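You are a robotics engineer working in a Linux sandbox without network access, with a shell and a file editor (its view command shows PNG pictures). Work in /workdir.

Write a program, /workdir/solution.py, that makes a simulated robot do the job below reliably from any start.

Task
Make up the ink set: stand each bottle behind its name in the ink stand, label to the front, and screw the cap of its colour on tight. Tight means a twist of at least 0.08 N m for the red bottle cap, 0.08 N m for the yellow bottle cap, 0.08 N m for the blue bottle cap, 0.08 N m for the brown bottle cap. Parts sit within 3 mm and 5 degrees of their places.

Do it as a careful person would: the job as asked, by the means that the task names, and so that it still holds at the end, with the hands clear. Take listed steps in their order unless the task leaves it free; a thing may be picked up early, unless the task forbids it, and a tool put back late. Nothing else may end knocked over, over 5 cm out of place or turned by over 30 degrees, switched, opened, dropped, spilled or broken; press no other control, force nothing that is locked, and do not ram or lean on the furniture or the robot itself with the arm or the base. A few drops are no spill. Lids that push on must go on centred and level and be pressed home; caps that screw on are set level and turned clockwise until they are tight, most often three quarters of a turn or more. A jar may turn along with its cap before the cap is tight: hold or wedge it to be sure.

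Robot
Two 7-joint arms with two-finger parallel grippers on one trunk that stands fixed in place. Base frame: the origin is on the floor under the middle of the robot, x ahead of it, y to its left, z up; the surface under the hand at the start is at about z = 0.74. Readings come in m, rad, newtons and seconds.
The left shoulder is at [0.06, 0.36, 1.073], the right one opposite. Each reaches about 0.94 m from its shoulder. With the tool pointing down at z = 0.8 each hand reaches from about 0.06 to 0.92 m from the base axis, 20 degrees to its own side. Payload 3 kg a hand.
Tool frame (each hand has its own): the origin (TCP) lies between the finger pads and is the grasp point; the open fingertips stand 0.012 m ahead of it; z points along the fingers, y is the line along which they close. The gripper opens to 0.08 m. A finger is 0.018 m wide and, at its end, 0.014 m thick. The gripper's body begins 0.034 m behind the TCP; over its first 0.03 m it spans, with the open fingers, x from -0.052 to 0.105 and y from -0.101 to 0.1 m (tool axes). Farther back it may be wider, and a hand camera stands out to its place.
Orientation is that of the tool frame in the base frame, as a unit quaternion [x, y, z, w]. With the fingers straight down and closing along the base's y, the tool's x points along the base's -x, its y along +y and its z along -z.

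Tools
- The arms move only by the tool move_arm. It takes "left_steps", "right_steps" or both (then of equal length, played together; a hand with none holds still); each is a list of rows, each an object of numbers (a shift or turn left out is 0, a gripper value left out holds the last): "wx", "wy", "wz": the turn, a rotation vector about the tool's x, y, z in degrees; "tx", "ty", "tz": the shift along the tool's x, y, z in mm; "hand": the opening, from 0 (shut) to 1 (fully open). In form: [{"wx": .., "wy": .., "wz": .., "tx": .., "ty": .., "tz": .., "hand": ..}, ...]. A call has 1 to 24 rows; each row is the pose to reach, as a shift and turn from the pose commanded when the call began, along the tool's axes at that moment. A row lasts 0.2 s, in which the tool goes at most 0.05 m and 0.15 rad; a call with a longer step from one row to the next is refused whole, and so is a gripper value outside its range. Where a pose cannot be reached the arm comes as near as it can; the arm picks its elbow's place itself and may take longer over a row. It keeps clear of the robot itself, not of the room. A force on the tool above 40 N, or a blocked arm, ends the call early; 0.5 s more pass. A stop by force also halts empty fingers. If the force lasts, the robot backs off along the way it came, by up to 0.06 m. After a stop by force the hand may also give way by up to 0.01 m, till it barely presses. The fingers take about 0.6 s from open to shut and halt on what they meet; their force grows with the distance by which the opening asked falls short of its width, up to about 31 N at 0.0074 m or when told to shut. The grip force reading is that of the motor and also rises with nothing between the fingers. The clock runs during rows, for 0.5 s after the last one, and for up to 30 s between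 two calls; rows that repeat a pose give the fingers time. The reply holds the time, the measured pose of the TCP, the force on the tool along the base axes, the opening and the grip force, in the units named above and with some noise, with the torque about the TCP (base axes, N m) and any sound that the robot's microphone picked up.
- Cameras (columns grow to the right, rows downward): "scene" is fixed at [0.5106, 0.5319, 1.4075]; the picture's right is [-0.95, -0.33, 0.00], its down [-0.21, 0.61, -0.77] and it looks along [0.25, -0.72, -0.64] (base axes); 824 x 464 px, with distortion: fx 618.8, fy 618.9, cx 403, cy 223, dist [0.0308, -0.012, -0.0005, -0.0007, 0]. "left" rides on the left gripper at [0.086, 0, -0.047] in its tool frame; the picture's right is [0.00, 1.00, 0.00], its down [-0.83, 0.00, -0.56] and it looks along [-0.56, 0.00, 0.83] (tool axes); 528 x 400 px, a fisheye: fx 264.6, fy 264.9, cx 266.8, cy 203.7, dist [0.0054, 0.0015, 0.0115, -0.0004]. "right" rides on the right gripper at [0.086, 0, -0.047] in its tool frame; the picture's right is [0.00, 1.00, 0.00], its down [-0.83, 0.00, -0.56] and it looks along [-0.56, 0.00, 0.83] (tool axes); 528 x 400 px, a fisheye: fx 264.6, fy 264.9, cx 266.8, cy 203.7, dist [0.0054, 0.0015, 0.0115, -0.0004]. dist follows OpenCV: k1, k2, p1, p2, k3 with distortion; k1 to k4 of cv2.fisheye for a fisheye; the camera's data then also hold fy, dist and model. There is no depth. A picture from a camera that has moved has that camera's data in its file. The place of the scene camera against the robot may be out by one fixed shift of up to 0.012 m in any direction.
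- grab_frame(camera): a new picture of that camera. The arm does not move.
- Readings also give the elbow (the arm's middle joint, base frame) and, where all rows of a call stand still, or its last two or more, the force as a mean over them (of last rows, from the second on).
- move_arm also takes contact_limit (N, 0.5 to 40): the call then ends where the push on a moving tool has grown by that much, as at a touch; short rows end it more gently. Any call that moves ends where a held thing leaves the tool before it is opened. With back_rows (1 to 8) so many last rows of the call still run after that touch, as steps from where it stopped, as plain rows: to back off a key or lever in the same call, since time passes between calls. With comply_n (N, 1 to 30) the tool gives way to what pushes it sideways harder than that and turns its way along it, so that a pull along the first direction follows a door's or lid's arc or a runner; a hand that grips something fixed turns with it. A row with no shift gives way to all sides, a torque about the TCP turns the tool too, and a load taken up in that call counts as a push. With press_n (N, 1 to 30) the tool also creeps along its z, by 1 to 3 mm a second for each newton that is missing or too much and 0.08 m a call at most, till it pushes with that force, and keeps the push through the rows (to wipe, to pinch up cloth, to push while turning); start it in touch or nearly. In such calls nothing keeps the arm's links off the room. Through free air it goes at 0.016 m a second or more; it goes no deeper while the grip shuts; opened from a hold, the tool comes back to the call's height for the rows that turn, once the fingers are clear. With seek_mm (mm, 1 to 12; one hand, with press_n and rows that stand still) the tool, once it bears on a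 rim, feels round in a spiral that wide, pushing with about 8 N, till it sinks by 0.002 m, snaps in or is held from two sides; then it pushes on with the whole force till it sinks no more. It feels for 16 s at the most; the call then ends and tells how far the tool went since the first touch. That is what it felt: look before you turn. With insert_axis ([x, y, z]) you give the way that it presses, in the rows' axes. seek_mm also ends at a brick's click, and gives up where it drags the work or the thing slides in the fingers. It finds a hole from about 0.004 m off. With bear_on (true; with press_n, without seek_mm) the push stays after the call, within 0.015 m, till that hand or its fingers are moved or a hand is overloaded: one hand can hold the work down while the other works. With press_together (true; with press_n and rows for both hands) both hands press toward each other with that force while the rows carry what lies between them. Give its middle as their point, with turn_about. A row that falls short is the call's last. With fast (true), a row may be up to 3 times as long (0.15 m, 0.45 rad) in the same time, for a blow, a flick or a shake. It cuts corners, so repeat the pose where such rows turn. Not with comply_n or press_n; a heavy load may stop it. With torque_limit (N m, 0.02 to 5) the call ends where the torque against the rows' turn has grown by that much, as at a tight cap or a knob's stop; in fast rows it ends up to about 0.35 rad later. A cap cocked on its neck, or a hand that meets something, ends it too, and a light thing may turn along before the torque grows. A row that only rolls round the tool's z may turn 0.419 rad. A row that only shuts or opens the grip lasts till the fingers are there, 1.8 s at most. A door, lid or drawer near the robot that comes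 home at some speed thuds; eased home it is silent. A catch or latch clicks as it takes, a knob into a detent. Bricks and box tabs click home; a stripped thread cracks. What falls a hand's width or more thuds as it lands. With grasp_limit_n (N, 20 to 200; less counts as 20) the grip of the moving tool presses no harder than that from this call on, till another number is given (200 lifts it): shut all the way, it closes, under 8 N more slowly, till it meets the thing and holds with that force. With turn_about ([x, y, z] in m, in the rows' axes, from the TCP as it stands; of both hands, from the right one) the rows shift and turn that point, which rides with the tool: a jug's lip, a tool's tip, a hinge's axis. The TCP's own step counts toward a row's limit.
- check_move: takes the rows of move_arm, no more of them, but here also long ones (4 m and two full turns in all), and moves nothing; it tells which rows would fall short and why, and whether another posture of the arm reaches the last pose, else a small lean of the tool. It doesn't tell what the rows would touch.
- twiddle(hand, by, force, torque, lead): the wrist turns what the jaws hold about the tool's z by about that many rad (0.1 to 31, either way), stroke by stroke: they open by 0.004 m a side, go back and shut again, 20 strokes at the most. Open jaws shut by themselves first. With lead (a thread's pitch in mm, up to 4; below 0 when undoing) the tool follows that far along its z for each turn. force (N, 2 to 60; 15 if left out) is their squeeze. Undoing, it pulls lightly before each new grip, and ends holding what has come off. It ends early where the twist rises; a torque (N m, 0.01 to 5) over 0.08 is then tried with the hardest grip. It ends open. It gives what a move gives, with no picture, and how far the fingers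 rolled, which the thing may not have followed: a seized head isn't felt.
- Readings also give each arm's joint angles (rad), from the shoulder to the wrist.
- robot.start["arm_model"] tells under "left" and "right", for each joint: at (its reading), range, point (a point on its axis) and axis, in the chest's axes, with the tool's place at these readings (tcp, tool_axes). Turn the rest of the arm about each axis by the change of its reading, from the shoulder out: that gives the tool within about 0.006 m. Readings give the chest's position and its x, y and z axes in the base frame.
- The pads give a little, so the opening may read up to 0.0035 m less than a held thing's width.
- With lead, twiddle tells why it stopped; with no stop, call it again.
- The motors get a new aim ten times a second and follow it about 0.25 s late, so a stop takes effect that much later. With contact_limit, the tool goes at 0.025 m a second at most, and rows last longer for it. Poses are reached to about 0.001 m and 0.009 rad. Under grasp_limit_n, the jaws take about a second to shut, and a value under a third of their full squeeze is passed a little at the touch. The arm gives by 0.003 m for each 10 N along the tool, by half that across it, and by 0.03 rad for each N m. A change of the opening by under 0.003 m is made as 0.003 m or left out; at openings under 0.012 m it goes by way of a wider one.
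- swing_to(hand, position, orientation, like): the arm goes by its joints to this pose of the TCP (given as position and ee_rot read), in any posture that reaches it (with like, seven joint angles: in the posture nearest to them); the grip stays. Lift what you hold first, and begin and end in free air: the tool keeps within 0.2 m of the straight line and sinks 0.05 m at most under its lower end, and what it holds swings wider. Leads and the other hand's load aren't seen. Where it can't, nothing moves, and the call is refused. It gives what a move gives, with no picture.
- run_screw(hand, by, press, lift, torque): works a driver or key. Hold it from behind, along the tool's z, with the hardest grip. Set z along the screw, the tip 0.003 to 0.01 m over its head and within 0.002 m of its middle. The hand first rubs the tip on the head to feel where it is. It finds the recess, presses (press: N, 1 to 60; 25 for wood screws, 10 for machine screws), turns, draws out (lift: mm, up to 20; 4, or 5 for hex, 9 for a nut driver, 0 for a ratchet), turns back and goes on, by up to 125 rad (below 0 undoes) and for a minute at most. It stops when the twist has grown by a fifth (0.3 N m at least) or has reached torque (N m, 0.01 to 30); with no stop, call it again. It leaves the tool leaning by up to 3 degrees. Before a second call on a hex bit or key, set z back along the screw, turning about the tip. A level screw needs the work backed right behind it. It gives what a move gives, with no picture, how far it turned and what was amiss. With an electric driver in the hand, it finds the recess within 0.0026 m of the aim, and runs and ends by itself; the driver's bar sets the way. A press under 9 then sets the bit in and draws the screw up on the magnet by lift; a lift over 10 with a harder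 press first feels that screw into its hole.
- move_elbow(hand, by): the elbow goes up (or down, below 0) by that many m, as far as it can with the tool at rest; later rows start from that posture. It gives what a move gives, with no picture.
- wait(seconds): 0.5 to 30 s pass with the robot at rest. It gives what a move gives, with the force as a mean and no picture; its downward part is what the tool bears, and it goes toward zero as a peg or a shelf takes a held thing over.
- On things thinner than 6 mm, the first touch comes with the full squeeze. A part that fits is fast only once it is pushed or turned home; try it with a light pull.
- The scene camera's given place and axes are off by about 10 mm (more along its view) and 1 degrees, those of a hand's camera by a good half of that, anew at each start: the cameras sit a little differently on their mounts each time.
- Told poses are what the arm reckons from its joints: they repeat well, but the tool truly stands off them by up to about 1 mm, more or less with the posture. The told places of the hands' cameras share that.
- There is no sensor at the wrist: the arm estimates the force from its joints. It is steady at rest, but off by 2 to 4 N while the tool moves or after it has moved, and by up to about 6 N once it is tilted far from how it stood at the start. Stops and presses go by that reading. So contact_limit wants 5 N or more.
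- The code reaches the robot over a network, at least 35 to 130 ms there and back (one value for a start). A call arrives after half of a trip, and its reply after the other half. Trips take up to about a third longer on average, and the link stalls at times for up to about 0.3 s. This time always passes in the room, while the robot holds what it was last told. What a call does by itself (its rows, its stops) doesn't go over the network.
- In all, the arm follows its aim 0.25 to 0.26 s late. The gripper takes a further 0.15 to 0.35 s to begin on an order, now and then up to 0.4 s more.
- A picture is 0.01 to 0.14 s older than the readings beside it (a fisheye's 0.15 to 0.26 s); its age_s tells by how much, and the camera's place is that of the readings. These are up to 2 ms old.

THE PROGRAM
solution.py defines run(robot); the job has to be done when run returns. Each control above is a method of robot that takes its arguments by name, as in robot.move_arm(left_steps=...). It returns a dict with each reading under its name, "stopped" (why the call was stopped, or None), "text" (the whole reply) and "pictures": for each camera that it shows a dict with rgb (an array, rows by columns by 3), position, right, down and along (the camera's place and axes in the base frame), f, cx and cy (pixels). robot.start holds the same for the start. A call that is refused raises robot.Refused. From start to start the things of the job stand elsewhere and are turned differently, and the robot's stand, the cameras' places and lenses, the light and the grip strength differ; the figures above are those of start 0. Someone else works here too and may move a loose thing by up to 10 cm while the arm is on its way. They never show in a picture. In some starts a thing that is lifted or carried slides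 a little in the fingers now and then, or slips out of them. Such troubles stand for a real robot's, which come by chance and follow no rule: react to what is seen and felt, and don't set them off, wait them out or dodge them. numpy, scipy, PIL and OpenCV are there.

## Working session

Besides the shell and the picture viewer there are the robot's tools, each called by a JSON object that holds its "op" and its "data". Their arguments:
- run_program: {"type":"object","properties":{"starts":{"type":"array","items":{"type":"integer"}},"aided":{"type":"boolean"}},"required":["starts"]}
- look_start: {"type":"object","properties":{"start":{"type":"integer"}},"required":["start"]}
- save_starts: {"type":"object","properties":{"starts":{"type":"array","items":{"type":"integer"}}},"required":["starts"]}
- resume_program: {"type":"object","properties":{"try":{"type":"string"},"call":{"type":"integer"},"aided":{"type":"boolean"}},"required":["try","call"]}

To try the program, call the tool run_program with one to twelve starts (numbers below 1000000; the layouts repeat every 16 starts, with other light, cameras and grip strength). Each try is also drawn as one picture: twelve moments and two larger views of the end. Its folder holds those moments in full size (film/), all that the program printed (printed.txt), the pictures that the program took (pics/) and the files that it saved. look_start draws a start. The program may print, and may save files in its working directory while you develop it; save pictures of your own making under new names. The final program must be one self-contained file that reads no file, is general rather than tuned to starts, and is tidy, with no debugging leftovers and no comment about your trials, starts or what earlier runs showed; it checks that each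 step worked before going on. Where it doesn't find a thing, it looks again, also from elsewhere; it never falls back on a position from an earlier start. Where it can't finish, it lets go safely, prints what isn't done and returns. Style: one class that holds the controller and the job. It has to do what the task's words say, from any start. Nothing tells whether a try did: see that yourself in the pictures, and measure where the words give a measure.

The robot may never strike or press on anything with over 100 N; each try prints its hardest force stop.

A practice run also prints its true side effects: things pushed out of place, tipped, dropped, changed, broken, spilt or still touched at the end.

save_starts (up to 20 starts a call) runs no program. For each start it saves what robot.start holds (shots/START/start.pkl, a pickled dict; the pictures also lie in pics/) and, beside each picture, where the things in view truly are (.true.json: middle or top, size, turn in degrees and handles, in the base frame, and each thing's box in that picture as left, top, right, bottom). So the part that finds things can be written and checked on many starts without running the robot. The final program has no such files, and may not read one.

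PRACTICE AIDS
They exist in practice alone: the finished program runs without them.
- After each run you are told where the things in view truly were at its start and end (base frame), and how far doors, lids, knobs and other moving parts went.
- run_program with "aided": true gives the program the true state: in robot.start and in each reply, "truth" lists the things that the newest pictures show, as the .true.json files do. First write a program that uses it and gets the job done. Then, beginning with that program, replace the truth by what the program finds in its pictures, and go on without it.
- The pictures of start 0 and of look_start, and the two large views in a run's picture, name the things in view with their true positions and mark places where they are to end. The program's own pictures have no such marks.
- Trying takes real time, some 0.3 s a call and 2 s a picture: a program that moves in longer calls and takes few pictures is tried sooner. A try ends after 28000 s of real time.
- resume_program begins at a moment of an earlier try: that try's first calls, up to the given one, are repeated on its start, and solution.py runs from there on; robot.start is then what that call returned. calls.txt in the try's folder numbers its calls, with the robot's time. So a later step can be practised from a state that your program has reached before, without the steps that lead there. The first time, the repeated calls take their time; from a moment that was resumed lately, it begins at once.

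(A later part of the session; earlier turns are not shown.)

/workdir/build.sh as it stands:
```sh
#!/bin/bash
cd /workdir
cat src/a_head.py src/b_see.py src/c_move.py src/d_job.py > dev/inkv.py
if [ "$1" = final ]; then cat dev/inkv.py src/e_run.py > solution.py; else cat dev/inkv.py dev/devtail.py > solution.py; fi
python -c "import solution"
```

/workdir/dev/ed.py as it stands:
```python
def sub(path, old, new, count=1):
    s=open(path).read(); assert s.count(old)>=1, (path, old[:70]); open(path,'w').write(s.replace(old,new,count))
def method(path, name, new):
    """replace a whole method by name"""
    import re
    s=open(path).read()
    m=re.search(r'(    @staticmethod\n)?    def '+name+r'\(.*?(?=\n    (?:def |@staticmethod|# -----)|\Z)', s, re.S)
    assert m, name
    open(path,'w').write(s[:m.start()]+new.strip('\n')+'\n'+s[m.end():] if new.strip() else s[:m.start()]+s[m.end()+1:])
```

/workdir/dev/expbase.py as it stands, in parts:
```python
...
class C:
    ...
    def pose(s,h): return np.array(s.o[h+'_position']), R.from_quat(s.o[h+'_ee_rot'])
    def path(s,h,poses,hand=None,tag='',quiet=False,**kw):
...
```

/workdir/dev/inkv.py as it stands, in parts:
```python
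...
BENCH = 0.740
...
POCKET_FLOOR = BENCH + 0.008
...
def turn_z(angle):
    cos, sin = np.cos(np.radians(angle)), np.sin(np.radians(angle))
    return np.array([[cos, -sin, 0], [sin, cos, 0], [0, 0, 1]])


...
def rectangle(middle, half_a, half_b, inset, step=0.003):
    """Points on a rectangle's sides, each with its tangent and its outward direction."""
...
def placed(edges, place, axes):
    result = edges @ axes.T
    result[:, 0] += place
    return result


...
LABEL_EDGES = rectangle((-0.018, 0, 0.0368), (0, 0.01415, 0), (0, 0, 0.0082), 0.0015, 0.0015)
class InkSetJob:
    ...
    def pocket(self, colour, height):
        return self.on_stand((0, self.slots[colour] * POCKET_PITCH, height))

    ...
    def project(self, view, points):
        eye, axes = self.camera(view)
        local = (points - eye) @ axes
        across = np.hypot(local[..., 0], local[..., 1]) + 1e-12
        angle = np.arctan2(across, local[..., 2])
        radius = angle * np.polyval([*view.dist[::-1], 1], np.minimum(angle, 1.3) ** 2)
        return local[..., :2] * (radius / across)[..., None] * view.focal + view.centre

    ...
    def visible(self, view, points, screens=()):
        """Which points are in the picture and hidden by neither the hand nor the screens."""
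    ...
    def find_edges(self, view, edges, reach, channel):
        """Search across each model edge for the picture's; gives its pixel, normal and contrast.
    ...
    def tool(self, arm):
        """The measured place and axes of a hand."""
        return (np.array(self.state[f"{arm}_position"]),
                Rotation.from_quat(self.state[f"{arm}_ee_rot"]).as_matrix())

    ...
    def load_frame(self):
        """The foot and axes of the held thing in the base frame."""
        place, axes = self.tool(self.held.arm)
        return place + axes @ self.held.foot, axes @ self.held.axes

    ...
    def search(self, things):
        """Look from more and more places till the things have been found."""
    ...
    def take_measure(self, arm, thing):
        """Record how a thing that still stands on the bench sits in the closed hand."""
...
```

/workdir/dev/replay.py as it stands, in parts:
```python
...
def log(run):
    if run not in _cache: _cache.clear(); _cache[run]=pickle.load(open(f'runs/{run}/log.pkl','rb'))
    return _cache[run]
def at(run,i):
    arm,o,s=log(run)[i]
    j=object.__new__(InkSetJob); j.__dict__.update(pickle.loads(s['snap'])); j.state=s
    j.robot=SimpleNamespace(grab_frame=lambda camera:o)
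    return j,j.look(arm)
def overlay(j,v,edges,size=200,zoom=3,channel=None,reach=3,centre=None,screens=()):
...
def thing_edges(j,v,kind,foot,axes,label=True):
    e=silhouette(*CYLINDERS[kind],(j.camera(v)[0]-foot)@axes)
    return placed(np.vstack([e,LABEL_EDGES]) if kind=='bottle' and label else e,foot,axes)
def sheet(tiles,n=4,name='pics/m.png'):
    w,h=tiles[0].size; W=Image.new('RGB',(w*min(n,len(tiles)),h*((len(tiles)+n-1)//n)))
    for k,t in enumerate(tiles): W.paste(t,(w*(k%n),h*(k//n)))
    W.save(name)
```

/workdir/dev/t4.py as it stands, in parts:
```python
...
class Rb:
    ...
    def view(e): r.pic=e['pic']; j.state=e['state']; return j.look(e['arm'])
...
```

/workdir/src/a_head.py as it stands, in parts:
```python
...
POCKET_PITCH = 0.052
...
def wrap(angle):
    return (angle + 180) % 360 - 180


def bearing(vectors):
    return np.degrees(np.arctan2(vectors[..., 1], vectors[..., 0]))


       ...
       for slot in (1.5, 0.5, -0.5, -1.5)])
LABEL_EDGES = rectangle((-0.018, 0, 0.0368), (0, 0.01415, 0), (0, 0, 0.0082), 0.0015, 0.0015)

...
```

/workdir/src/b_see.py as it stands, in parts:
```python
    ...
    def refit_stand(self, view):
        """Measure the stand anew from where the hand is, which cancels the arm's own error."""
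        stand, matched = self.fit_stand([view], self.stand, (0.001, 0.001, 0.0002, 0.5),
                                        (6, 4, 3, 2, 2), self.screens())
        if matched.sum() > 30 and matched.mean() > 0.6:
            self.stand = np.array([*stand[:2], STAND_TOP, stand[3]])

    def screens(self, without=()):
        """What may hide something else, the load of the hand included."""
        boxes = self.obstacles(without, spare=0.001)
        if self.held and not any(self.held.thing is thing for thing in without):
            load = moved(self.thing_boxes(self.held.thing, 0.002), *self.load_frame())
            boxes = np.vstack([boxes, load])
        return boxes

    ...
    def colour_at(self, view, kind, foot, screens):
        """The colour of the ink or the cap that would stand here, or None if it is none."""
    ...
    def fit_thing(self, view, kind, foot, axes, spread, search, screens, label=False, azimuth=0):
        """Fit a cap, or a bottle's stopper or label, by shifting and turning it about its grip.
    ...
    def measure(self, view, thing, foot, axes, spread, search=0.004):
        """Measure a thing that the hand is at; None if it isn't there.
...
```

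```bash
cd /workdir && grep -v "stand view\|NOTE\|STROKE \|LOOK_FROM\|^left\|^right\|^chest\|^t:" runs/013_start28/trace.txt | cut -c1-190 | sed -n 4,90p
```

```text
  75.2  PLAN (red bottle,yellow bottle,blue bottle,brown bottle) = plan(red bottle left home [719.8 286.  810.9   7.8  21.    0. ] -> [880.5 108.5 818.9  -0.1  21.    0. ]) cpu 0.1
  84.6   measure view16 red bottle fit([720.3 285.7 740. ] h4.3 tilt[-0.  0.] n38 0.86)
  88.1   measure view17 red bottle fit([720.9 286.  740. ] h6.5 tilt[-0.  0.] n39 0.89)
  88.1   measure view17 red bottle fit([723.3 286.4 740. ] h7.4 tilt[-1.8 -0.2] n35 0.80)
  88.1  PICK = True 
  94.8  measure view18 red bottle fit([882.4 108.7 777.1] h1.3 tilt[-2.1  0.1] n43 0.98)
  98.4  TRUE OFFSET red bottle left [879.7 109.  818.6   1.1  21.1   0. ] [0. 0.] -89.0 0 z 0.808
 100.1  LOWER [879.7 109.  818.6   1.1  21.1   0. ] = 0.0000 
 102.7  RELEASE placed 0.0370 = None 
 102.7   measure view19 red bottle fit([880.4 109.8 747.4] h-0.8 tilt[-0. -0.] n44 1.00)
 102.7  CHECK_BOTTLE view19 red bottle = True 
 102.7  PLAN (yellow bottle,blue bottle,brown bottle) = plan(yellow bottle left spot [ 784.1   37.8  808.5 -125.     0.     0. ] -> [780.5  31.2 808.5  -0.1   0.    0. ]) cpu 0.2
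 112.4   measure view21 yellow bottle fit([783.9  37.5 740. ] h-125.1 tilt[0. 0.] n44 1.00)
 116.2   measure view22 yellow bottle fit([784.2  37.6 740. ] h-124.4 tilt[0. 0.] n42 0.95)
 116.2   measure view22 yellow bottle fit([783.   36.2 739.9] h-125.3 tilt[1.1 1.5] n42 0.95)
 116.2  PICK = True 
 122.0  measure view23 yellow bottle fit([782.1  30.4 751.8] h-1.3 tilt[-1.8  0.2] n44 1.00)
 124.4  LOWER [780.7  31.3 808.3  -0.7   0.1   0. ] = 0.0000 
 127.2  RELEASE loose 0.0420 = None 
 127.2  PLAN (yellow bottle,blue bottle,brown bottle) = plan(yellow bottle left home [780.4  31.3 811.3 -30.1  27.    0. ] -> [880.6  57.  819.3 -30.1  27.    0. ]) cpu 0.1
 133.5   measure view25 yellow bottle fit([780.7  30.7 740. ] h-1.3 tilt[-0.  0.] n44 1.00)
 137.4   measure view26 yellow bottle fit([781.1  30.4 740. ] h-1.5 tilt[-0. -0.] n37 0.84)
 137.4   measure view26 yellow bottle fit([783.1  29.  739.8] h-2.3 tilt[-1.5  0.9] n44 1.00)
 137.4  PICK = True 
 141.5  measure view27 yellow bottle fit([882.6  55.6 776.4] h-1.0 tilt[-1.5  0.5] n39 0.89)
 144.0  TRUE OFFSET yellow bottle left [879.7  57.5 818.9 -28.6  26.8   0. ] [-1.  0.] -89.0 0 z 0.808
 145.7  LOWER [879.7  57.5 818.9 -28.6  26.8   0. ] = -0.0001 
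 148.2  RELEASE placed 0.0370 = None 
 148.2   measure view28 yellow bottle fit([880.3  57.  747.3] h0.2 tilt[-0.  0.] n44 1.00)
 148.2  CHECK_BOTTLE view28 yellow bottle = True 
 148.2  PLAN (blue bottle,brown bottle) = plan(blue bottle left spot [704.9 168.5 808.5  89.2   0.    0. ] -> [740.2 111.3 808.5 -30.    0.    0. ]) cpu 0.2
 158.1   measure view30 blue bottle fit([705.8 167.4 740. ] h119.3 tilt[ 0. -0.] n44 1.00)
 161.9   measure view31 blue bottle fit([705.1 167.4 740. ] h119.4 tilt[-0. -0.] n44 1.00)
 161.9   measure view31 blue bottle fit([705.3 168.7 740. ] h119.1 tilt[-0.1 -1.4] n44 1.00)
 161.9  PICK = True 
 167.7  measure view32 blue bottle fit([740.1 109.9 752.7] h-0.3 tilt[-0.6  1.3] n44 1.00)
 170.1  LOWER [739.7 111.7 808.5 -30.2  -0.2   0. ] = -0.0002 
 172.8  RELEASE loose 0.0420 = None 
 172.8  PLAN (blue bottle,brown bottle) = plan(blue bottle left home [740.5 111.5 811.5 -20.1  39.    0. ] -> [880.2   5.3 819.5 -20.   39.    0. ]) cpu 0.0
 179.1   measure view34 blue bottle fit([741.  110.7 740. ] h-1.4 tilt[-0.  0.] n44 1.00)
 182.9   measure view35 blue bottle fit([741.9 110.9 740. ] h-0.4 tilt[-0.  0.] n35 0.80)
 182.9   measure view35 blue bottle fit([744.2 110.2 740. ] h-0.7 tilt[-1.1  0.3] n35 0.80)
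 182.9  PICK = True 
 187.8  measure view36 blue bottle fit([882.9   3.5 776.6] h-1.4 tilt[-1.7  0.5] n35 0.80)
 187.8  SLID view36 [ 1.1 -0.3 -0. ] [-0.1 -0.6 -0.5]
 189.1  TRUE OFFSET blue bottle left [878.2   6.4 819.7 -19.3  38.2   0. ] [-2.  1.] -88.0 1 z 0.808
 190.5   MOVE left False [878.2   6.4 818.7 -19.3  38.2   0. ] err [ 0.5 -0.4 20.5] [ 0.   0.1 -0. ] F [-0.3, -1.0, 0.0] Tz 0.43 op 0.0187 stopped in row 1 (left hand): the force on the tool
 190.5  LOWER [878.2   6.4 819.7 -19.3  38.2   0. ] = 0.0195 
 193.8   MOVE left False [878.2   6.4 818.7 -19.3  38.2   0. ] err [ 0.7 -0.7 20.3] [-0.2 -0.4  0. ] F [0.4, -2.0, -1.3] Tz 0.47 op 0.0187 stopped in row 1 (left hand): the force on the tool
 193.8  LOWER [878.2   6.4 819.7 -19.3  38.2   0. ] = 0.0193 
 196.9   MOVE left False [878.2   6.4 818.7 -19.3  38.2   0. ] err [-0.  -0.7 20.2] [ 0.3  0.1 -0.1] F [0.2, 0.7, -1.0] Tz 0.42 op 0.0187 stopped in row 1 (left hand): the force on the tool 
 196.9  LOWER [878.2   6.4 819.7 -19.3  38.2   0. ] = 0.0192 
 198.1  measure view37 blue bottle fit([880.4   6.9 774.9] h0.5 tilt[ 0.7 -0.7] n34 0.77)
 198.1  SLID view37 [-1.9  0.6  0.4] [0.6 1.7 0.7]
 200.5  TRUE OFFSET blue bottle left [878.1   6.3 819.3 -20.   40.    0. ] [-2.  1.] -89.0 1 z 0.808
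 202.0   MOVE left False [878.1   6.3 818.3 -20.   40.    0. ] err [ 1.1 -0.3 20.7] [-0.1  0.   0.1] F [1.5, -0.9, 0.3] Tz 0.3 op 0.0187 stopped in row 1 (left hand): the force on the tool c
 202.0  LOWER [878.1   6.3 819.3 -20.   40.    0. ] = 0.0197 
 203.2  measure view38 blue bottle fit([874.3   7.2 775.2] h0.3 tilt[ 2.8 -0.7] n36 0.82)
 203.2  SLID view38 [-6.8  2.1  0.4] [1.2 4.  0.4]
 206.9  measure view39 blue bottle fit([741.9 111.8 753. ] h-0.3 tilt[-0.6  0.3] n37 0.84)
 206.9  SLID view39 [-0.9  0.  -0.2] [-0.2  0.1  0.1]
 209.3  LOWER [741.4 111.8 811.3 -20.8  44.3   0. ] = 0.0006 
 212.0  RELEASE loose 0.0420 = None 
 212.0  PLAN (blue bottle,brown bottle) = plan(blue bottle left home [741.2 112.  811.5 -30.5  39.    0. ] -> [879.5   6.1 819.5 -29.9  39.    0. ]) cpu 0.0
 217.0   measure view41 blue bottle fit([743.4 110.8 740. ] h-1.3 tilt[-0. -0.] n44 1.00)
 220.8   measure view42 blue bottle fit([743.5 110.6 740. ] h-1.2 tilt[-0. -0.] n29 0.66)
 220.8   measure view42 blue bottle fit([745.5 109.2 740.7] h-1.9 tilt[-1.6  1.1] n41 0.93)
 220.8  PICK = True 
 225.7  measure view43 blue bottle fit([882.4   4.6 777.2] h-0.7 tilt[-1.9  0.6] n38 0.86)
 225.7  SLID view43 [ 1.  -0.5 -0.5] [ 0.  -0.1  0. ]
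 229.3  TRUE OFFSET blue bottle left [878.6   6.4 820.1 -29.3  38.7   0. ] [-2.  1.] -89.0 0 z 0.808
 230.7   MOVE left False [878.6   6.4 819.1 -29.3  38.7   0. ] err [ 0.5 -0.3 20.1] [-0.1  0.1  0.1] F [1.5, -1.2, -1.8] Tz 0.36 op 0.0187 stopped in row 1 (left hand): the force on the tool
 230.7  LOWER [878.6   6.4 820.1 -29.3  38.7   0. ] = 0.0191 
 233.9   MOVE left False [878.6   6.4 819.1 -29.3  38.7   0. ] err [-0.2 -0.5 19.7] [-0.3 -0.  -0.3] F [0.5, -1.4, 0.4] Tz 0.31 op 0.0187 stopped in row 1 (left hand): the force on the tool 
 233.9  LOWER [878.6   6.4 820.1 -29.3  38.7   0. ] = 0.0187 
 237.0   MOVE left False [878.6   6.4 819.1 -29.3  38.7   0. ] err [ 0.1 -0.7 19.8] [ 0.1 -0.2  0.1] F [0.1, -1.1, -0.3] Tz 0.27 op 0.0187 stopped in row 1 (left hand): the force on the tool
 237.0  LOWER [878.6   6.4 820.1 -29.3  38.7   0. ] = 0.0188 
 238.2  measure view44 blue bottle fit([880.    5.4 776.3] h-1.5 tilt[-0.1  0.2] n36 0.82)
 238.2  SLID view44 [-1.4  0.7  0.4] [ 0.8  1.4 -0.7]
 239.5  TRUE OFFSET blue bottle left [878.5   7.  819.7 -28.6  40.3   0. ] [-2.  2.] -89.0 1 z 0.808
 240.9   MOVE left False [878.5   7.  818.7 -28.6  40.3   0. ] err [ 0.1  1.  21. ] [ 0.1 -0.5  0.1] F [0.5, 1.4, -1.0] Tz 0.34 op 0.0187 stopped in row 1 (left hand): the force on the tool 
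 240.9  LOWER [878.5   7.  819.7 -28.6  40.3   0. ] = 0.0200 
 242.1  measure view45 blue bottle fit([879.7   4.8 774.7] h-0.1 tilt[ 0.5 -0.2] n36 0.82)
 242.1  SLID view45 [-1.8  0.9 -0.2] [0.9 1.7 0.7]
 243.4  TRUE OFFSET blue bottle left [879.4   7.1 819.8 -29.4  42.2   0. ] [-1.  1.] -89.0 1 z 0.808
 245.0   MOVE left False [879.4   7.1 818.8 -29.4  42.2   0. ] err [-0.1 -0.7 18. ] [-0.1  0.1  0. ] F [3.9, 2.0, -1.7] Tz 0.29 op 0.0187 stopped in row 1 (left hand): the force on the tool 
 245.0  LOWER [879.4   7.1 819.8 -29.4  42.2   0. ] = 0.0170 
```

```bash
cd /workdir && cat > dev/r5.py <<'EOF'
import sys; sys.path.insert(0,'dev')
from replay import *
tiles=[]
for run,i,c in [('013_start28',17,'red'),('013_start28',26,'yellow'),('013_start28',35,'blue'),('013_start28',42,'blue'),('012_start17',14,'yellow'),('012_start17',19,'brown')]:
    j,v=at(run,i); t=j.things['bottle',c]
    f=j.measure(v,t,t.foot,turn_z(t.heading),(0.001, 0.001, 0, 0, 0, 3))
    tiles.append(overlay(j,v,placed(LABEL_EDGES,f.foot,f.axes),size=104,zoom=5,channel=(0.3, 0.35, 0.35),reach=2,screens=j.screens(without=[t])))
sheet(tiles,3)
EOF
python dev/r5.py
```

```text
(no output)
```

View /workdir/pics/m.png

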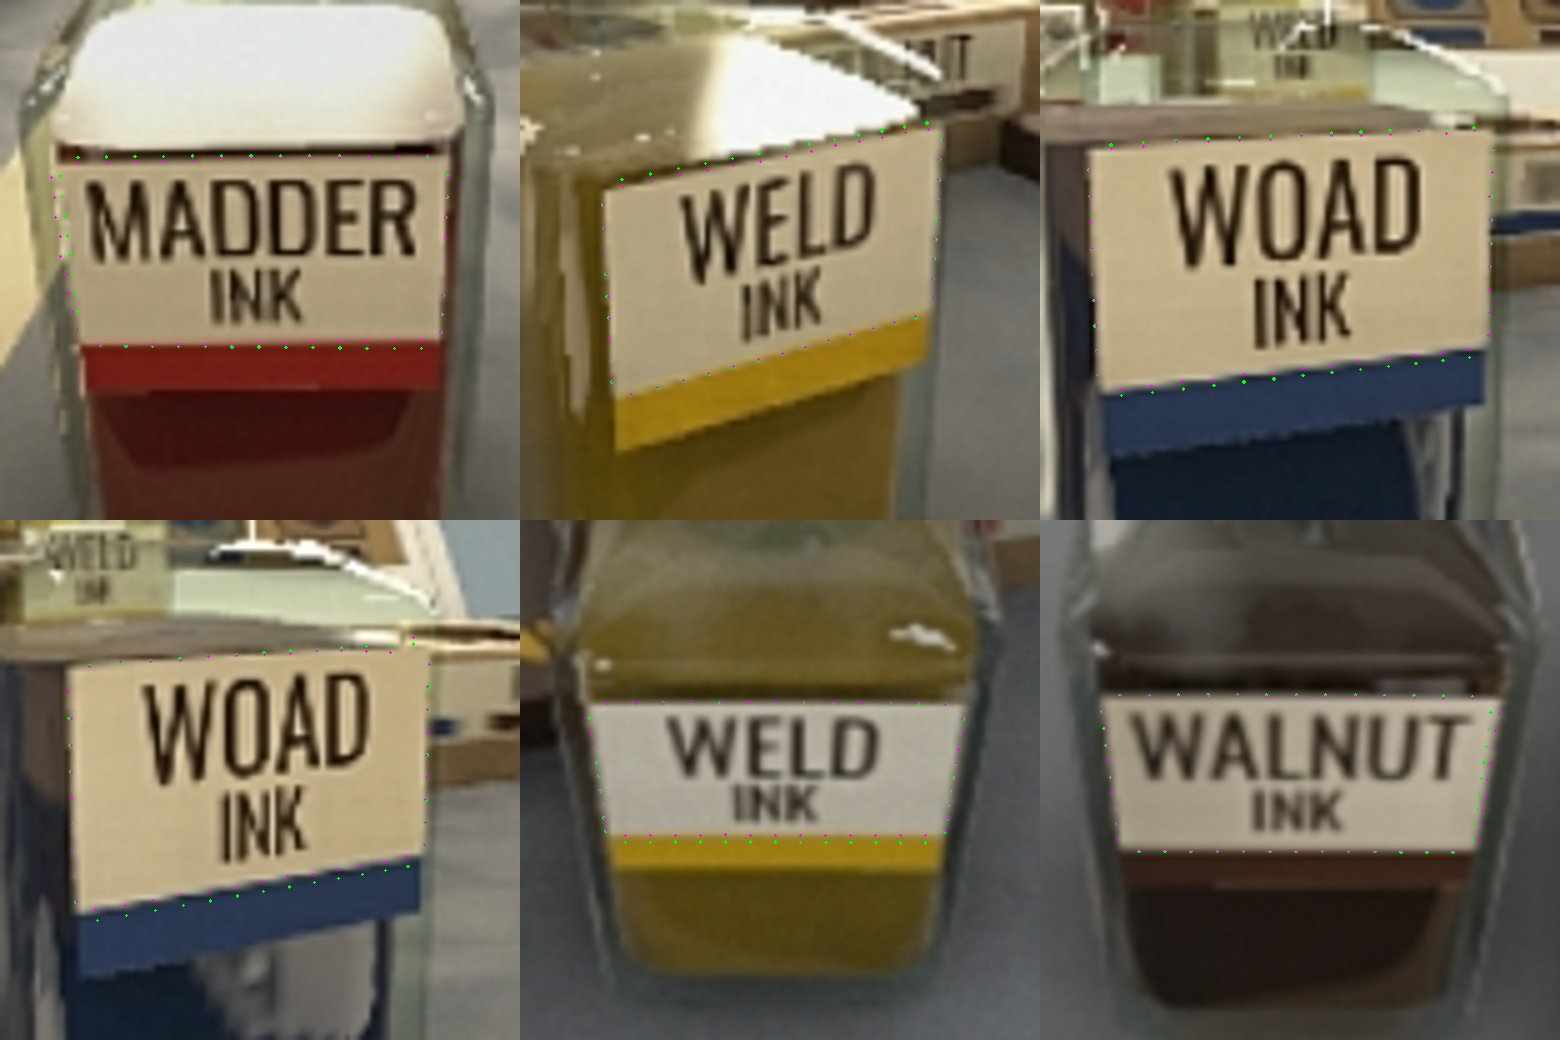

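```bash
cd /workdir && cat > dev/cal_label.py <<'EOF'
import sys,re; sys.path.insert(0,'dev')
from replay import *
import inkv
from scipy.optimize import least_squares
from scipy.sparse import lil_matrix
def label(hw,top,bot): 
    e=rectangle((-0.018,0,0.0368),(0,0.01415,0),(0,0,0.0082),0.0015,0.0015).copy()
    e[:,0,1]*=hw/0.01415; e[:,0,2]=bot+(e[:,0,2]-0.0286)/0.0164*(top-bot); return e
inkv.LABEL_EDGES=label(.014,.045,.029)
obs=[]; groups=[]; cams={}
for run in sys.argv[1:]:
    lines=open(f'runs/{run}/trace.txt').read().split('\n'); seen=set()
    for k,l in enumerate(lines):
        if 'PICK = True' not in l: continue
        m=re.search(r'measure view(\d+) (\w+) bottle fit',lines[k-1])
        if not m: continue
        i,c=int(m[1]),m[2]
        j,v=at(run,i); t=j.things['bottle',c]; foot,h=t.foot.copy(),t.heading
        cam=cams.setdefault((run,v.arm),len(cams))
        for ii in (i-2,i-1,i):
            j,v=at(run,ii); t=j.things['bottle',c]
            f=j.measure(v,t,foot,turn_z(h),(0.003,0.003,0.001,0,0,3))
            if f is None: continue
            e=placed(inkv.LABEL_EDGES,f.foot,f.axes); px,n,g=j.find_edges(v,e,2,(0.3,.35,.35))
            ok=(g>8)&j.visible(v,e[:,0],j.screens(without=[t]))
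            v.rgb=v.tones=None
            obs.append((j,v,ok,px[ok],n[ok],len(groups),cam,ii==i))
        groups.append([*foot[:2]*1000,h,0,0,0])
G=np.array(groups); ng=len(G); nc=len(cams); print(ng,len(obs),nc)
def res(p):
    L=label(*p[:3]/1000); g=p[3:3+6*ng].reshape(-1,6); cm=p[3+6*ng:].reshape(-1,7); out=[]
    for j,v,ok,px,n,gi,ci,closed in obs:
        q=g[gi,:3]+(g[gi,3:] if closed else 0)
        m0=j.mount[v.arm]; j.mount[v.arm]=m0+cm[ci,:6]*[.001,.001,.001,.0175,.0175,.0175]
        P=placed(L[ok],np.array([q[0]/1000,q[1]/1000,BENCH]),turn_z(q[2]))[:,0]
        out.append((((j.project(v,P)-px)*n).sum(-1)+cm[ci,6])/0.4); j.mount[v.arm]=m0
    out.append((g[:,3:]/[.7,.7,1.5]).ravel()); out.append((cm/[.3,.3,.3,.12,.12,.12,.2]).ravel())
    return np.concatenate(out)
p0=np.r_[14,45,29,G.ravel(),np.zeros(7*nc)]
r=least_squares(res,p0,loss='soft_l1',max_nfev=12,x_scale='jac',diff_step=None)
C=np.linalg.inv(r.jac.T@r.jac)
print('hw top bot',r.x[:3],np.sqrt(np.diag(C))[:3],'rms',np.sqrt(np.mean(r.fun**2))*.4); print(r.x[3+6*ng:].reshape(-1,7))
g=r.x[3:3+6*ng].reshape(-1,6); print('closing shift sd',g[:,3:].std(0))
EOF
time python dev/cal_label.py 012_start17 012_start18 013_start19 013_start28
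```

```text
23 69 7
hw top bot [14.06 44.92 29.07] [0.03 0.16 0.17] rms 0.30742844685017845
[[-0.    0.03  0.16 -0.02  0.    0.03  0.01]
 [ 0.05  0.01  1.02 -0.01  0.01 -0.18  0.12]
 [-0.01 -0.    0.08  0.   -0.    0.03  0.01]
 [ 0.    0.01  0.29 -0.01  0.01  0.09 -0.02]
 [-0.01  0.02  0.4  -0.02 -0.    0.13  0.05]
 [-0.01  0.04  0.31 -0.02 -0.   -0.03 -0.05]
 [ 0.01 -0.02  0.69  0.    0.01 -0.01  0.01]]
closing shift sd [0.32 0.28 0.27]
real	0m10.750s
user	0m12.106s
sys	0m0.606s
```

```bash
cd /workdir && grep -v "stand view\|NOTE\|STROKE \|LOOK_FROM\|^left\|^right\|^chest\|^t:\|MOVE" runs/013_start28/trace.txt | cut -c1-160 | awk '$1>245' | grep -v "measure.*bottle fit\|LOWER\|SLID\|RELEASE\|PICK = True" | head -70
```

```text
 250.8  CHECK_BOTTLE view46 blue bottle = True 
 250.8  PLAN (brown bottle) = plan(brown bottle left spot [819.4 186.7 808.5  32.3   0.    0. ] -> [780.1  52.2 808.5  -0.2   0.    0. ]) cpu 0.1
 272.2  PLAN (brown bottle) = plan(brown bottle right home [780.9  52.4 811.5  19.7  33.    0. ] -> [879.7 -46.1 819.5  19.8  33.    0. ]) cpu 0.0
 295.4  TRUE OFFSET brown bottle right [878.9 -47.4 819.8  19.3  32.7   0. ] [-3. -1.] -91.0 0 z 0.808
 305.6  TRUE OFFSET brown bottle right [878.6 -48.1 819.1  18.6  35.2   0. ] [-2. -1.] -91.0 1 z 0.808
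 309.6  TRUE OFFSET brown bottle right [878.8 -48.2 819.5  17.9  36.    0. ] [-2. -1.] -92.0 2 z 0.808
 321.0  TRUE OFFSET brown bottle right [877.5 -48.5 818.7  17.2  38.5   0. ] [-4. -1.] -91.0 2 z 0.807
 324.8  TRUE OFFSET brown bottle right [879.1 -47.4 818.6  16.4  39.4   0. ] [-2.  0.] -92.0 2 z 0.808
 328.7  TRUE OFFSET brown bottle right [878.8 -50.  818.6  16.3  39.4   0. ] [-3. -3.] -92.0 3 z 0.807
 340.2  PLAN (brown bottle) = plan(brown bottle right home [781.7  52.4 811.5  -0.1  33.    0. ] -> [879.9 -48.3 819.5  -0.   33.    0. ]) cpu 0.0
 355.6  TRUE OFFSET brown bottle right [877.7 -48.3 819.4   2.8  32.6   0. ] [-4.  0.] -91.0 1 z 0.808
 366.9  TRUE OFFSET brown bottle right [878.  -48.3 818.4   3.3  36.3   0. ] [-3. -1.] -91.0 2 z 0.807
 372.0  TRUE OFFSET brown bottle right [880.4 -48.  818.5   5.2  40.1   0. ] [1. 0.] -89.0 0 z 0.807
 379.5   measure view67 brown bottle None
 379.5  CHECK_BOTTLE view67 brown bottle = False 
 542.5  PLAN (red cap,yellow cap,blue cap) = plan(blue cap right home [ 702.5  -59.6  757.    30.    39.  -180. ] -> [ 880.2    3.9  828.    20.1   39.  -180. ]
 556.9   measure view117 blue cap fit([702.4 -61.6 740. ] h0.0 tilt[ 0. -0.] n34 0.94)
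 560.7   measure view118 blue cap fit([702.5 -61.9 740. ] h0.0 tilt[-0.  0.] n26 0.90)
 560.7   measure view118 blue cap fit([702.4 -62.1 739.8] h0.0 tilt[0.2 0.2] n26 0.90)
 568.1  measure view119 blue cap fit([880.4   3.4 828.2] h0.0 tilt[-0.5  0.2] n25 0.83)
 570.5  TRUE OFFSET blue cap right [ 881.2    3.8  827.9   20.1   38.8 -180. ] [ 1. -1.] -115.0 0 z 0.831
 574.3   PLAN_STROKES blue cap = (left,[880.7   3.5 824.4   0.   44.    0. ],[880.7   3.5 824.1 -40.   44.    0. ]) 
 590.9    measure view120 blue cap fit([880.7   3.6 810.8] h0.0 tilt[0. 0.] n29 0.81)
 590.9   CAP_LIFT left blue cap = 0.0058 
1121.0    measure view121 blue cap None
1121.0   CAP_LIFT left blue cap = None 
1121.0  SCREW blue cap = None 
1121.0   PLAN_STROKES blue cap = (left,[880.7   3.5 824.4   0.   44.    0. ],[880.7   3.5 824.1 -40.   44.    0. ]) 
1123.7    measure view122 blue cap fit([880.7   3.4 809.4] h0.0 tilt[0. 0.] n20 0.56)
1123.7   CAP_LIFT left blue cap = 0.0044 
1651.8    measure view123 blue cap fit([880.7   3.7 809.2] h0.0 tilt[ 0. -0.] n22 0.61)
1651.8   CAP_LIFT left blue cap = 0.0042 
1651.8  SCREW blue cap = None 
1651.8   PLAN_STROKES blue cap = (left,[880.7   3.5 824.4   0.   44.    0. ],[880.7   3.5 824.1 -40.   44.    0. ]) 
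1654.5    measure view124 blue cap fit([880.6   3.6 808.9] h0.0 tilt[ 0. -0.] n20 0.56)
1654.5   CAP_LIFT left blue cap = 0.0039 
2179.3    measure view125 blue cap None
2179.3   CAP_LIFT left blue cap = None 
2179.3  SCREW blue cap = None 
2179.3   PLAN_STROKES blue cap = (left,[879.7   4.5 824.4   0.   44.    0. ],[879.7   4.5 824.  -50.   44.    0. ]) 
2182.0    measure view126 blue cap None
2182.0   CAP_LIFT left blue cap = None 
2182.0  SCREW blue cap = None 
2270.6  PLAN (red cap,yellow cap) = plan(red cap left home [ 698.9 -220.8  756.8  -40.    27.   180. ] -> [880.3 108.5 827.8 -20.3  27.  180. ]) cpu 0.0
2283.2   measure view152 red cap fit([ 698.8 -219.8  740. ] h0.0 tilt[ 0. -0.] n35 0.97)
2287.0   measure view153 red cap fit([ 698.6 -219.7  740. ] h0.0 tilt[0. 0.] n23 0.79)
2287.0   measure view153 red cap fit([ 698.3 -219.6  739.1] h0.0 tilt[-0.3  0.3] n27 1.00)
2295.8  measure view154 red cap fit([878.7 109.6 827.7] h0.0 tilt[-0.7  0.1] n23 0.85)
2298.3  TRUE OFFSET red cap left [880.7 108.6 828.  -20.3  26.8 180. ] [1. 0.] -96.0 0 z 0.831
2302.2   PLAN_STROKES red cap = (left,[880.6 108.5 824.3  20.   27.    0. ],[880.6 108.5 823.7 -50.   27.    0. ]) 
2310.5    measure view155 red cap fit([880.1 108.7 811.5] h0.0 tilt[-0. -0.] n33 0.92)
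2310.5   CAP_LIFT left red cap = 0.0065 
2626.5    measure view156 red cap None
2626.5   CAP_LIFT left red cap = None 
2626.5  SCREW red cap = None 
2626.5   PLAN_STROKES red cap = (left,[880.3 108.3 824.3  20.   27.    0. ],[880.3 108.3 823.7 -50.   27.    0. ]) 
2629.2    measure view157 red cap None
2629.2   CAP_LIFT left red cap = None 
2629.2  SCREW red cap = None 
2710.3  PLAN (yellow cap) = plan(yellow cap right spot [ 825.4 -143.5  755.1   50.     8.     0. ] -> [759.6  -8.9 755.1  29.7   8.    0. ]) cpu 0.2
2719.8   measure view183 yellow cap fit([ 825.5 -143.   740. ] h0.0 tilt[-0. -0.] n36 1.00)
2723.6   measure view184 yellow cap fit([ 825.8 -142.8  740. ] h0.0 tilt[-0. -0.] n25 1.00)
2723.6   measure view184 yellow cap fit([ 825.6 -143.2  740.4] h0.0 tilt[-0.6 -0.6] n25 1.00)
2730.8  measure view185 yellow cap fit([759.5  -9.2 751.9] h0.0 tilt[-1.2 -0.3] n25 1.00)
2816.7  PLAN (yellow cap) = plan(yellow cap left home [759.8  -9.7 756.8 -30.   27.  180. ] -> [880.   56.5 827.8 -20.3  27.  180. ]) cpu 0.0
2828.9   measure view211 yellow cap fit([759.3  -8.9 740. ] h0.0 tilt[ 0. -0.] n36 1.00)
2832.7   measure view212 yellow cap fit([759.   -8.9 740. ] h0.0 tilt[0. 0.] n29 0.97)
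2832.7   measure view212 yellow cap fit([758.5  -8.7 739.1] h0.0 tilt[ 0.6 -0.3] n30 1.00)
2838.6  measure view213 yellow cap fit([879.6  56.9 828.6] h0.0 tilt[ 0.5 -0.1] n27 0.90)
2839.9  TRUE OFFSET yellow cap left [880.9  57.2 827.8 -20.3  27.4 180. ] [1. 0.] -116.0 0 z 0.831
```

```bash
cd /workdir && cat > dev/r3.py <<'EOF'
import sys; sys.path.insert(0,'dev')
from replay import *
tiles=[]
for run,i,c,z in [('013_start19',48,'brown',.811),('013_start19',49,'brown',.805),('013_start19',50,'brown',.805),('013_start28',120,'blue',.811),('013_start28',121,'blue',.805),('013_start28',122,'blue',.805),('013_start28',156,'red',.805),('013_start28',67,'brown',None)]:
    j,v=at(run,i); t=j.things['cap',c]
    if z:
        foot=j.pocket(c,z); sc=j.screens(without=[t,j.things['bottle',c]])
        tiles.append(overlay(j,v,thing_edges(j,v,'cap',foot,np.eye(3)),size=130,zoom=3,screens=sc))
        f=j.fit_thing(v,'cap',foot,np.eye(3),(0.0005, 0.0005, 0.002, 0, 0, 0),.002,sc); print(i,(f.foot-foot)*1000,f.count,round(f.share,2),j.colour_at(v,'cap',foot,sc))
    else:
        t=j.things['bottle',c]; tiles.append(overlay(j,v,placed(LABEL_EDGES,j.pocket(c,POCKET_FLOOR),np.eye(3)),size=195,zoom=2,screens=j.screens(without=[t])))
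sheet(tiles)
EOF
python dev/r3.py
```

```text
48 [-0.87  0.22  0.54] 29 0.81 brown
49 [-0.08  0.15  0.65] 28 0.78 brown
50 [-0.09  0.13  0.51] 29 0.81 brown
120 [ 0.04  0.23 -0.22] 30 0.83 blue
121 [-0.02 -0.14 -0.97] 29 0.81 blue
122 [-0.07 -0.1  -0.86] 26 0.72 blue
156 [0.01 0.24 0.54] 34 0.94 red
```

View /workdir/pics/m.png

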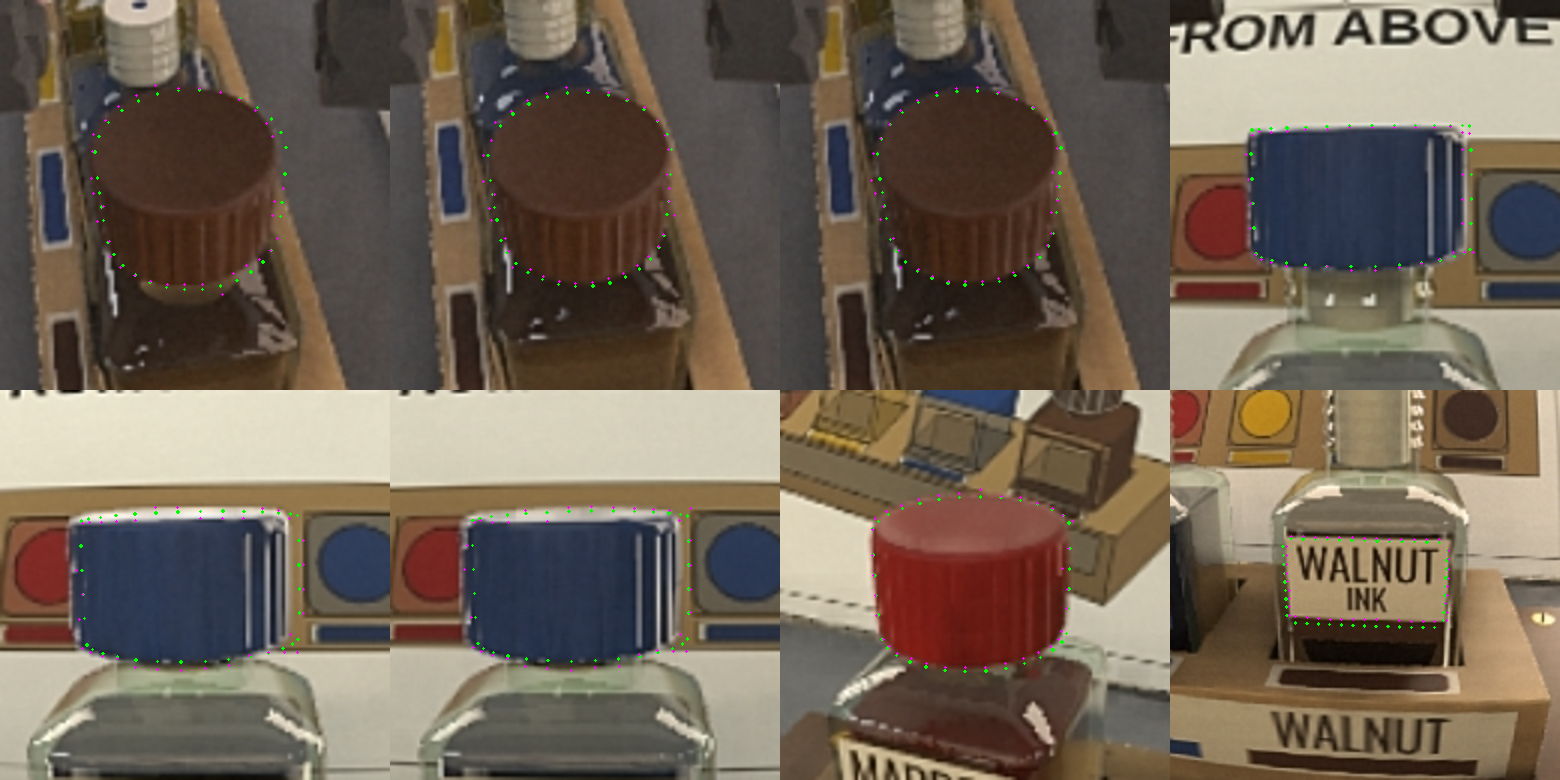

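```bash
cd /workdir && python - <<'EOF'
import sys; sys.path.insert(0,'/workdir/dev')
from ed import *
sub('src/a_head.py','rectangle((-0.018, 0, 0.0368), (0, 0.01415, 0), (0, 0, 0.0082), 0.0015, 0.0015)','rectangle((-0.018, 0, 0.037), (0, 0.01405, 0), (0, 0, 0.00793), 0.0015, 0.0015)')
EOF
./build.sh; cat > dev/ev_hand.py <<'EOF'
import sys,re; sys.path.insert(0,'dev')
from replay import *
np.set_printoptions(precision=1,suppress=True)
NM=dict(red='madder',yellow='weld',blue='woad',brown='walnut')
def truth(run,i,name):
    for k in range(i,-1,-1):
        for t in log(run)[k][1].get('truth',[]):
            if t['name'].startswith(name): return t
rows=[]
for run in sys.argv[1:]:
    lines=open(f'runs/{run}/trace.txt').read().split('\n')
    for k,l in enumerate(lines):
        if 'PICK = True' not in l: continue
        m=re.search(r'measure view(\d+) (\w+) bottle fit',lines[k-1])
        if not m: continue
        i,c=int(m[1]),m[2]; out=[]
        j,v=at(run,i-1); t=j.things['bottle',c]; A=turn_z(j.pose[v.arm][3]); T=truth(run,i-1,NM[c])
        f=j.measure(v,t,t.foot,turn_z(t.heading),(0.003,0.003,0,0,0,4)); e26=((f.foot-T['centre'])@A)[:2]*1000
        j,v=at(run,i); t=j.things['bottle',c]; t.foot,t.heading=f.foot,f.heading; T=truth(run,i,NM[c]); j.take_measure(v.arm,t)
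        P,R=j.load_frame(); e0=((P-T['centre'])@A)[:2]*1000; pl,ax=j.tool(v.arm)
        free=((pl+ax@j.held.seen_foot-P)@A)*1000; tilt=np.degrees(((ax@j.held.seen_axes)[:,2]@A)[:2])
        j,v=at(run,i+1); A=turn_z(j.pose[v.arm][3]); j.refit_stand(v); S=truth(run,i+1,'ink stand')
        es=((j.pocket(c,0)-np.array(S['centre'])-(0,j.slots[c]*POCKET_PITCH,0))@A)[:2]*1000
        print(run[-2:],c[:3],v.arm[0],'lean%3.0f'%j.pose[v.arm][4],'e26',e26,'e0',e0,'h%5.1f'%wrap(bearing(R[:,0])-T['yaw']-90),'free',free,tilt,'stand',es,'net',es-e0)
        rows.append([*e26,*e0,*free,*tilt,*es,*(es-e0)])
print(np.mean(rows,0),np.std(rows,0),sep='\n')
EOF
python dev/ev_hand.py 012_start17 012_start18 013_start19 013_start28
```

```text
17 yel l lean  0 e26 [ 0.4 -0.1] e0 [ 0.7 -0.6] h  0.7 free [ 0.3 -0.2  1.1] [-1.4  0.1] stand [-0.2  0. ] net [-0.9  0.6]
17 bro r lean  8 e26 [ 0.8 -0.7] e0 [ 1.2 -0.1] h -0.9 free [-1.  -0.3  1. ] [0.  0.1] stand [ 0.5 -0.3] net [-0.7 -0.1]
17 blu l lean 15 e26 [ 0.2 -1.1] e0 [ 0.2 -1. ] h  0.1 free [ 0.2 -0.1  0.1] [-0.3  0. ] stand [-0.2 -0.6] net [-0.3  0.4]
17 red l lean  8 e26 [ 0.3 -0.5] e0 [-0.  -0.1] h  0.3 free [ 0.2 -0.1  0. ] [-0.2  0. ] stand [-0.6 -1. ] net [-0.6 -0.9]
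18 blu l lean 21 e26 [0.2 0.1] e0 [0.4 0. ] h -1.3 free [0.1 0.1 0.4] [-0.6  0. ] stand [-0.1  0.3] net [-0.5  0.3]
18 bro r lean 15 e26 [ 0.5 -1.2] e0 [0.9 0.1] h  0.0 free [ 0.3 -0.   0.1] [-0.5  0. ] stand [ 1.  -1.2] net [ 0.1 -1.3]
18 red l lean  8 e26 [0.2 0.1] e0 [0.5 0.2] h -0.7 free [-0.   0.   0.3] [-0.3  0. ] stand [-0.4  0.5] net [-0.9  0.3]
18 yel l lean -0 e26 [0.1 0. ] e0 [ 0.5 -0. ] h -1.1 free [-0.2  0.2  0.1] [ 0.2 -0.1] stand [0.1 0.8] net [-0.4  0.8]
18 yel l lean 15 e26 [0.5 0. ] e0 [0.5 0.1] h  0.2 free [ 0.1 -0.1  0. ] [-0.1  0. ] stand [-0.4  0.2] net [-0.8  0. ]
19 yel l lean -0 e26 [ 1.1 -0.5] e0 [ 1.1 -0.2] h  0.5 free [-0.5 -0.2  0.7] [-0.1  0.1] stand [0.7 0.7] net [-0.4  0.9]
19 bro l lean 15 e26 [1.3 0.9] e0 [1.2 0.6] h -0.9 free [-0.4  0.2  0.4] [-0.1 -0.1] stand [0.5 0.4] net [-0.7 -0.2]
19 blu l lean 15 e26 [1.1 0.9] e0 [1.4 1. ] h  0.0 free [0.1 0.1 0.1] [-0.3 -0. ] stand [0.5 0.8] net [-0.9 -0.2]
19 red l lean -0 e26 [-0.5 -0.6] e0 [-0.8 -0.6] h -1.1 free [-0.2  0.3  0.4] [-0.1 -0.1] stand [0.3 0.3] net [1.  0.9]
19 red l lean  8 e26 [0.6 0.7] e0 [0.9 0.9] h  0.3 free [-0.1  0.1 -0.1] [ 0.2 -0. ] stand [-0.1  0.6] net [-1.  -0.3]
28 red l lean 21 e26 [0.2 0.2] e0 [0.7 0. ] h -0.6 free [0.1 0.1 0.4] [-0.7 -0. ] stand [0.7 0.9] net [0.  0.9]
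28 yel l lean  0 e26 [-0.5 -0.4] e0 [-0.7 -0.3] h  0.0 free [ 0.7 -0.2  0. ] [-0.8  0.1] stand [-0.9  0.3] net [-0.2  0.5]
28 yel l lean 27 e26 [0.5 0.2] e0 [0.4 0.1] h -1.4 free [ 1.   0.  -0.1] [-0.6 -0. ] stand [0.  0.3] net [-0.3  0.3]
28 blu l lean -0 e26 [0.3 0.3] e0 [ 1.3 -0. ] h -0.5 free [ 0.2 -0.1  0.2] [-0.4  0.1] stand [ 1.3 -0.8] net [ 0.1 -0.8]
28 blu l lean 39 e26 [1.6 0.6] e0 [0.7 0.5] h -0.2 free [ 0.2 -0.3  0.3] [-0.8  0.1] stand [0.5 1.2] net [-0.2  0.7]
28 blu l lean 39 e26 [-0.3  0.1] e0 [ 0.9 -0.2] h -1.7 free [ 0.6 -0.1  0.1] [-0.4  0. ] stand [0.1 1.1] net [-0.7  1.3]
28 bro l lean -0 e26 [0.7 0.2] e0 [1.  0.2] h -0.1 free [ 0.4 -0.1  0.3] [-0.7  0. ] stand [-0.3  0.4] net [-1.2  0.2]
28 bro r lean 33 e26 [1. 0.] e0 [2.3 0.9] h  1.9 free [-0.3  0.2  0.4] [-0.5 -0.1] stand [ 0.2 -0. ] net [-2. -1.]
28 bro r lean 33 e26 [1.7 0.3] e0 [3.4 0.5] h  1.2 free [-1.5  0.1  0.4] [ 0.2 -0. ] stand [ 0.1 -0.2] net [-3.3 -0.7]
[ 0.5 -0.   0.8  0.1  0.  -0.   0.3 -0.4  0.   0.1  0.2 -0.6  0.1]
[0.6 0.5 0.8 0.5 0.5 0.2 0.3 0.4 0.1 0.5 0.6 0.8 0.7]
```

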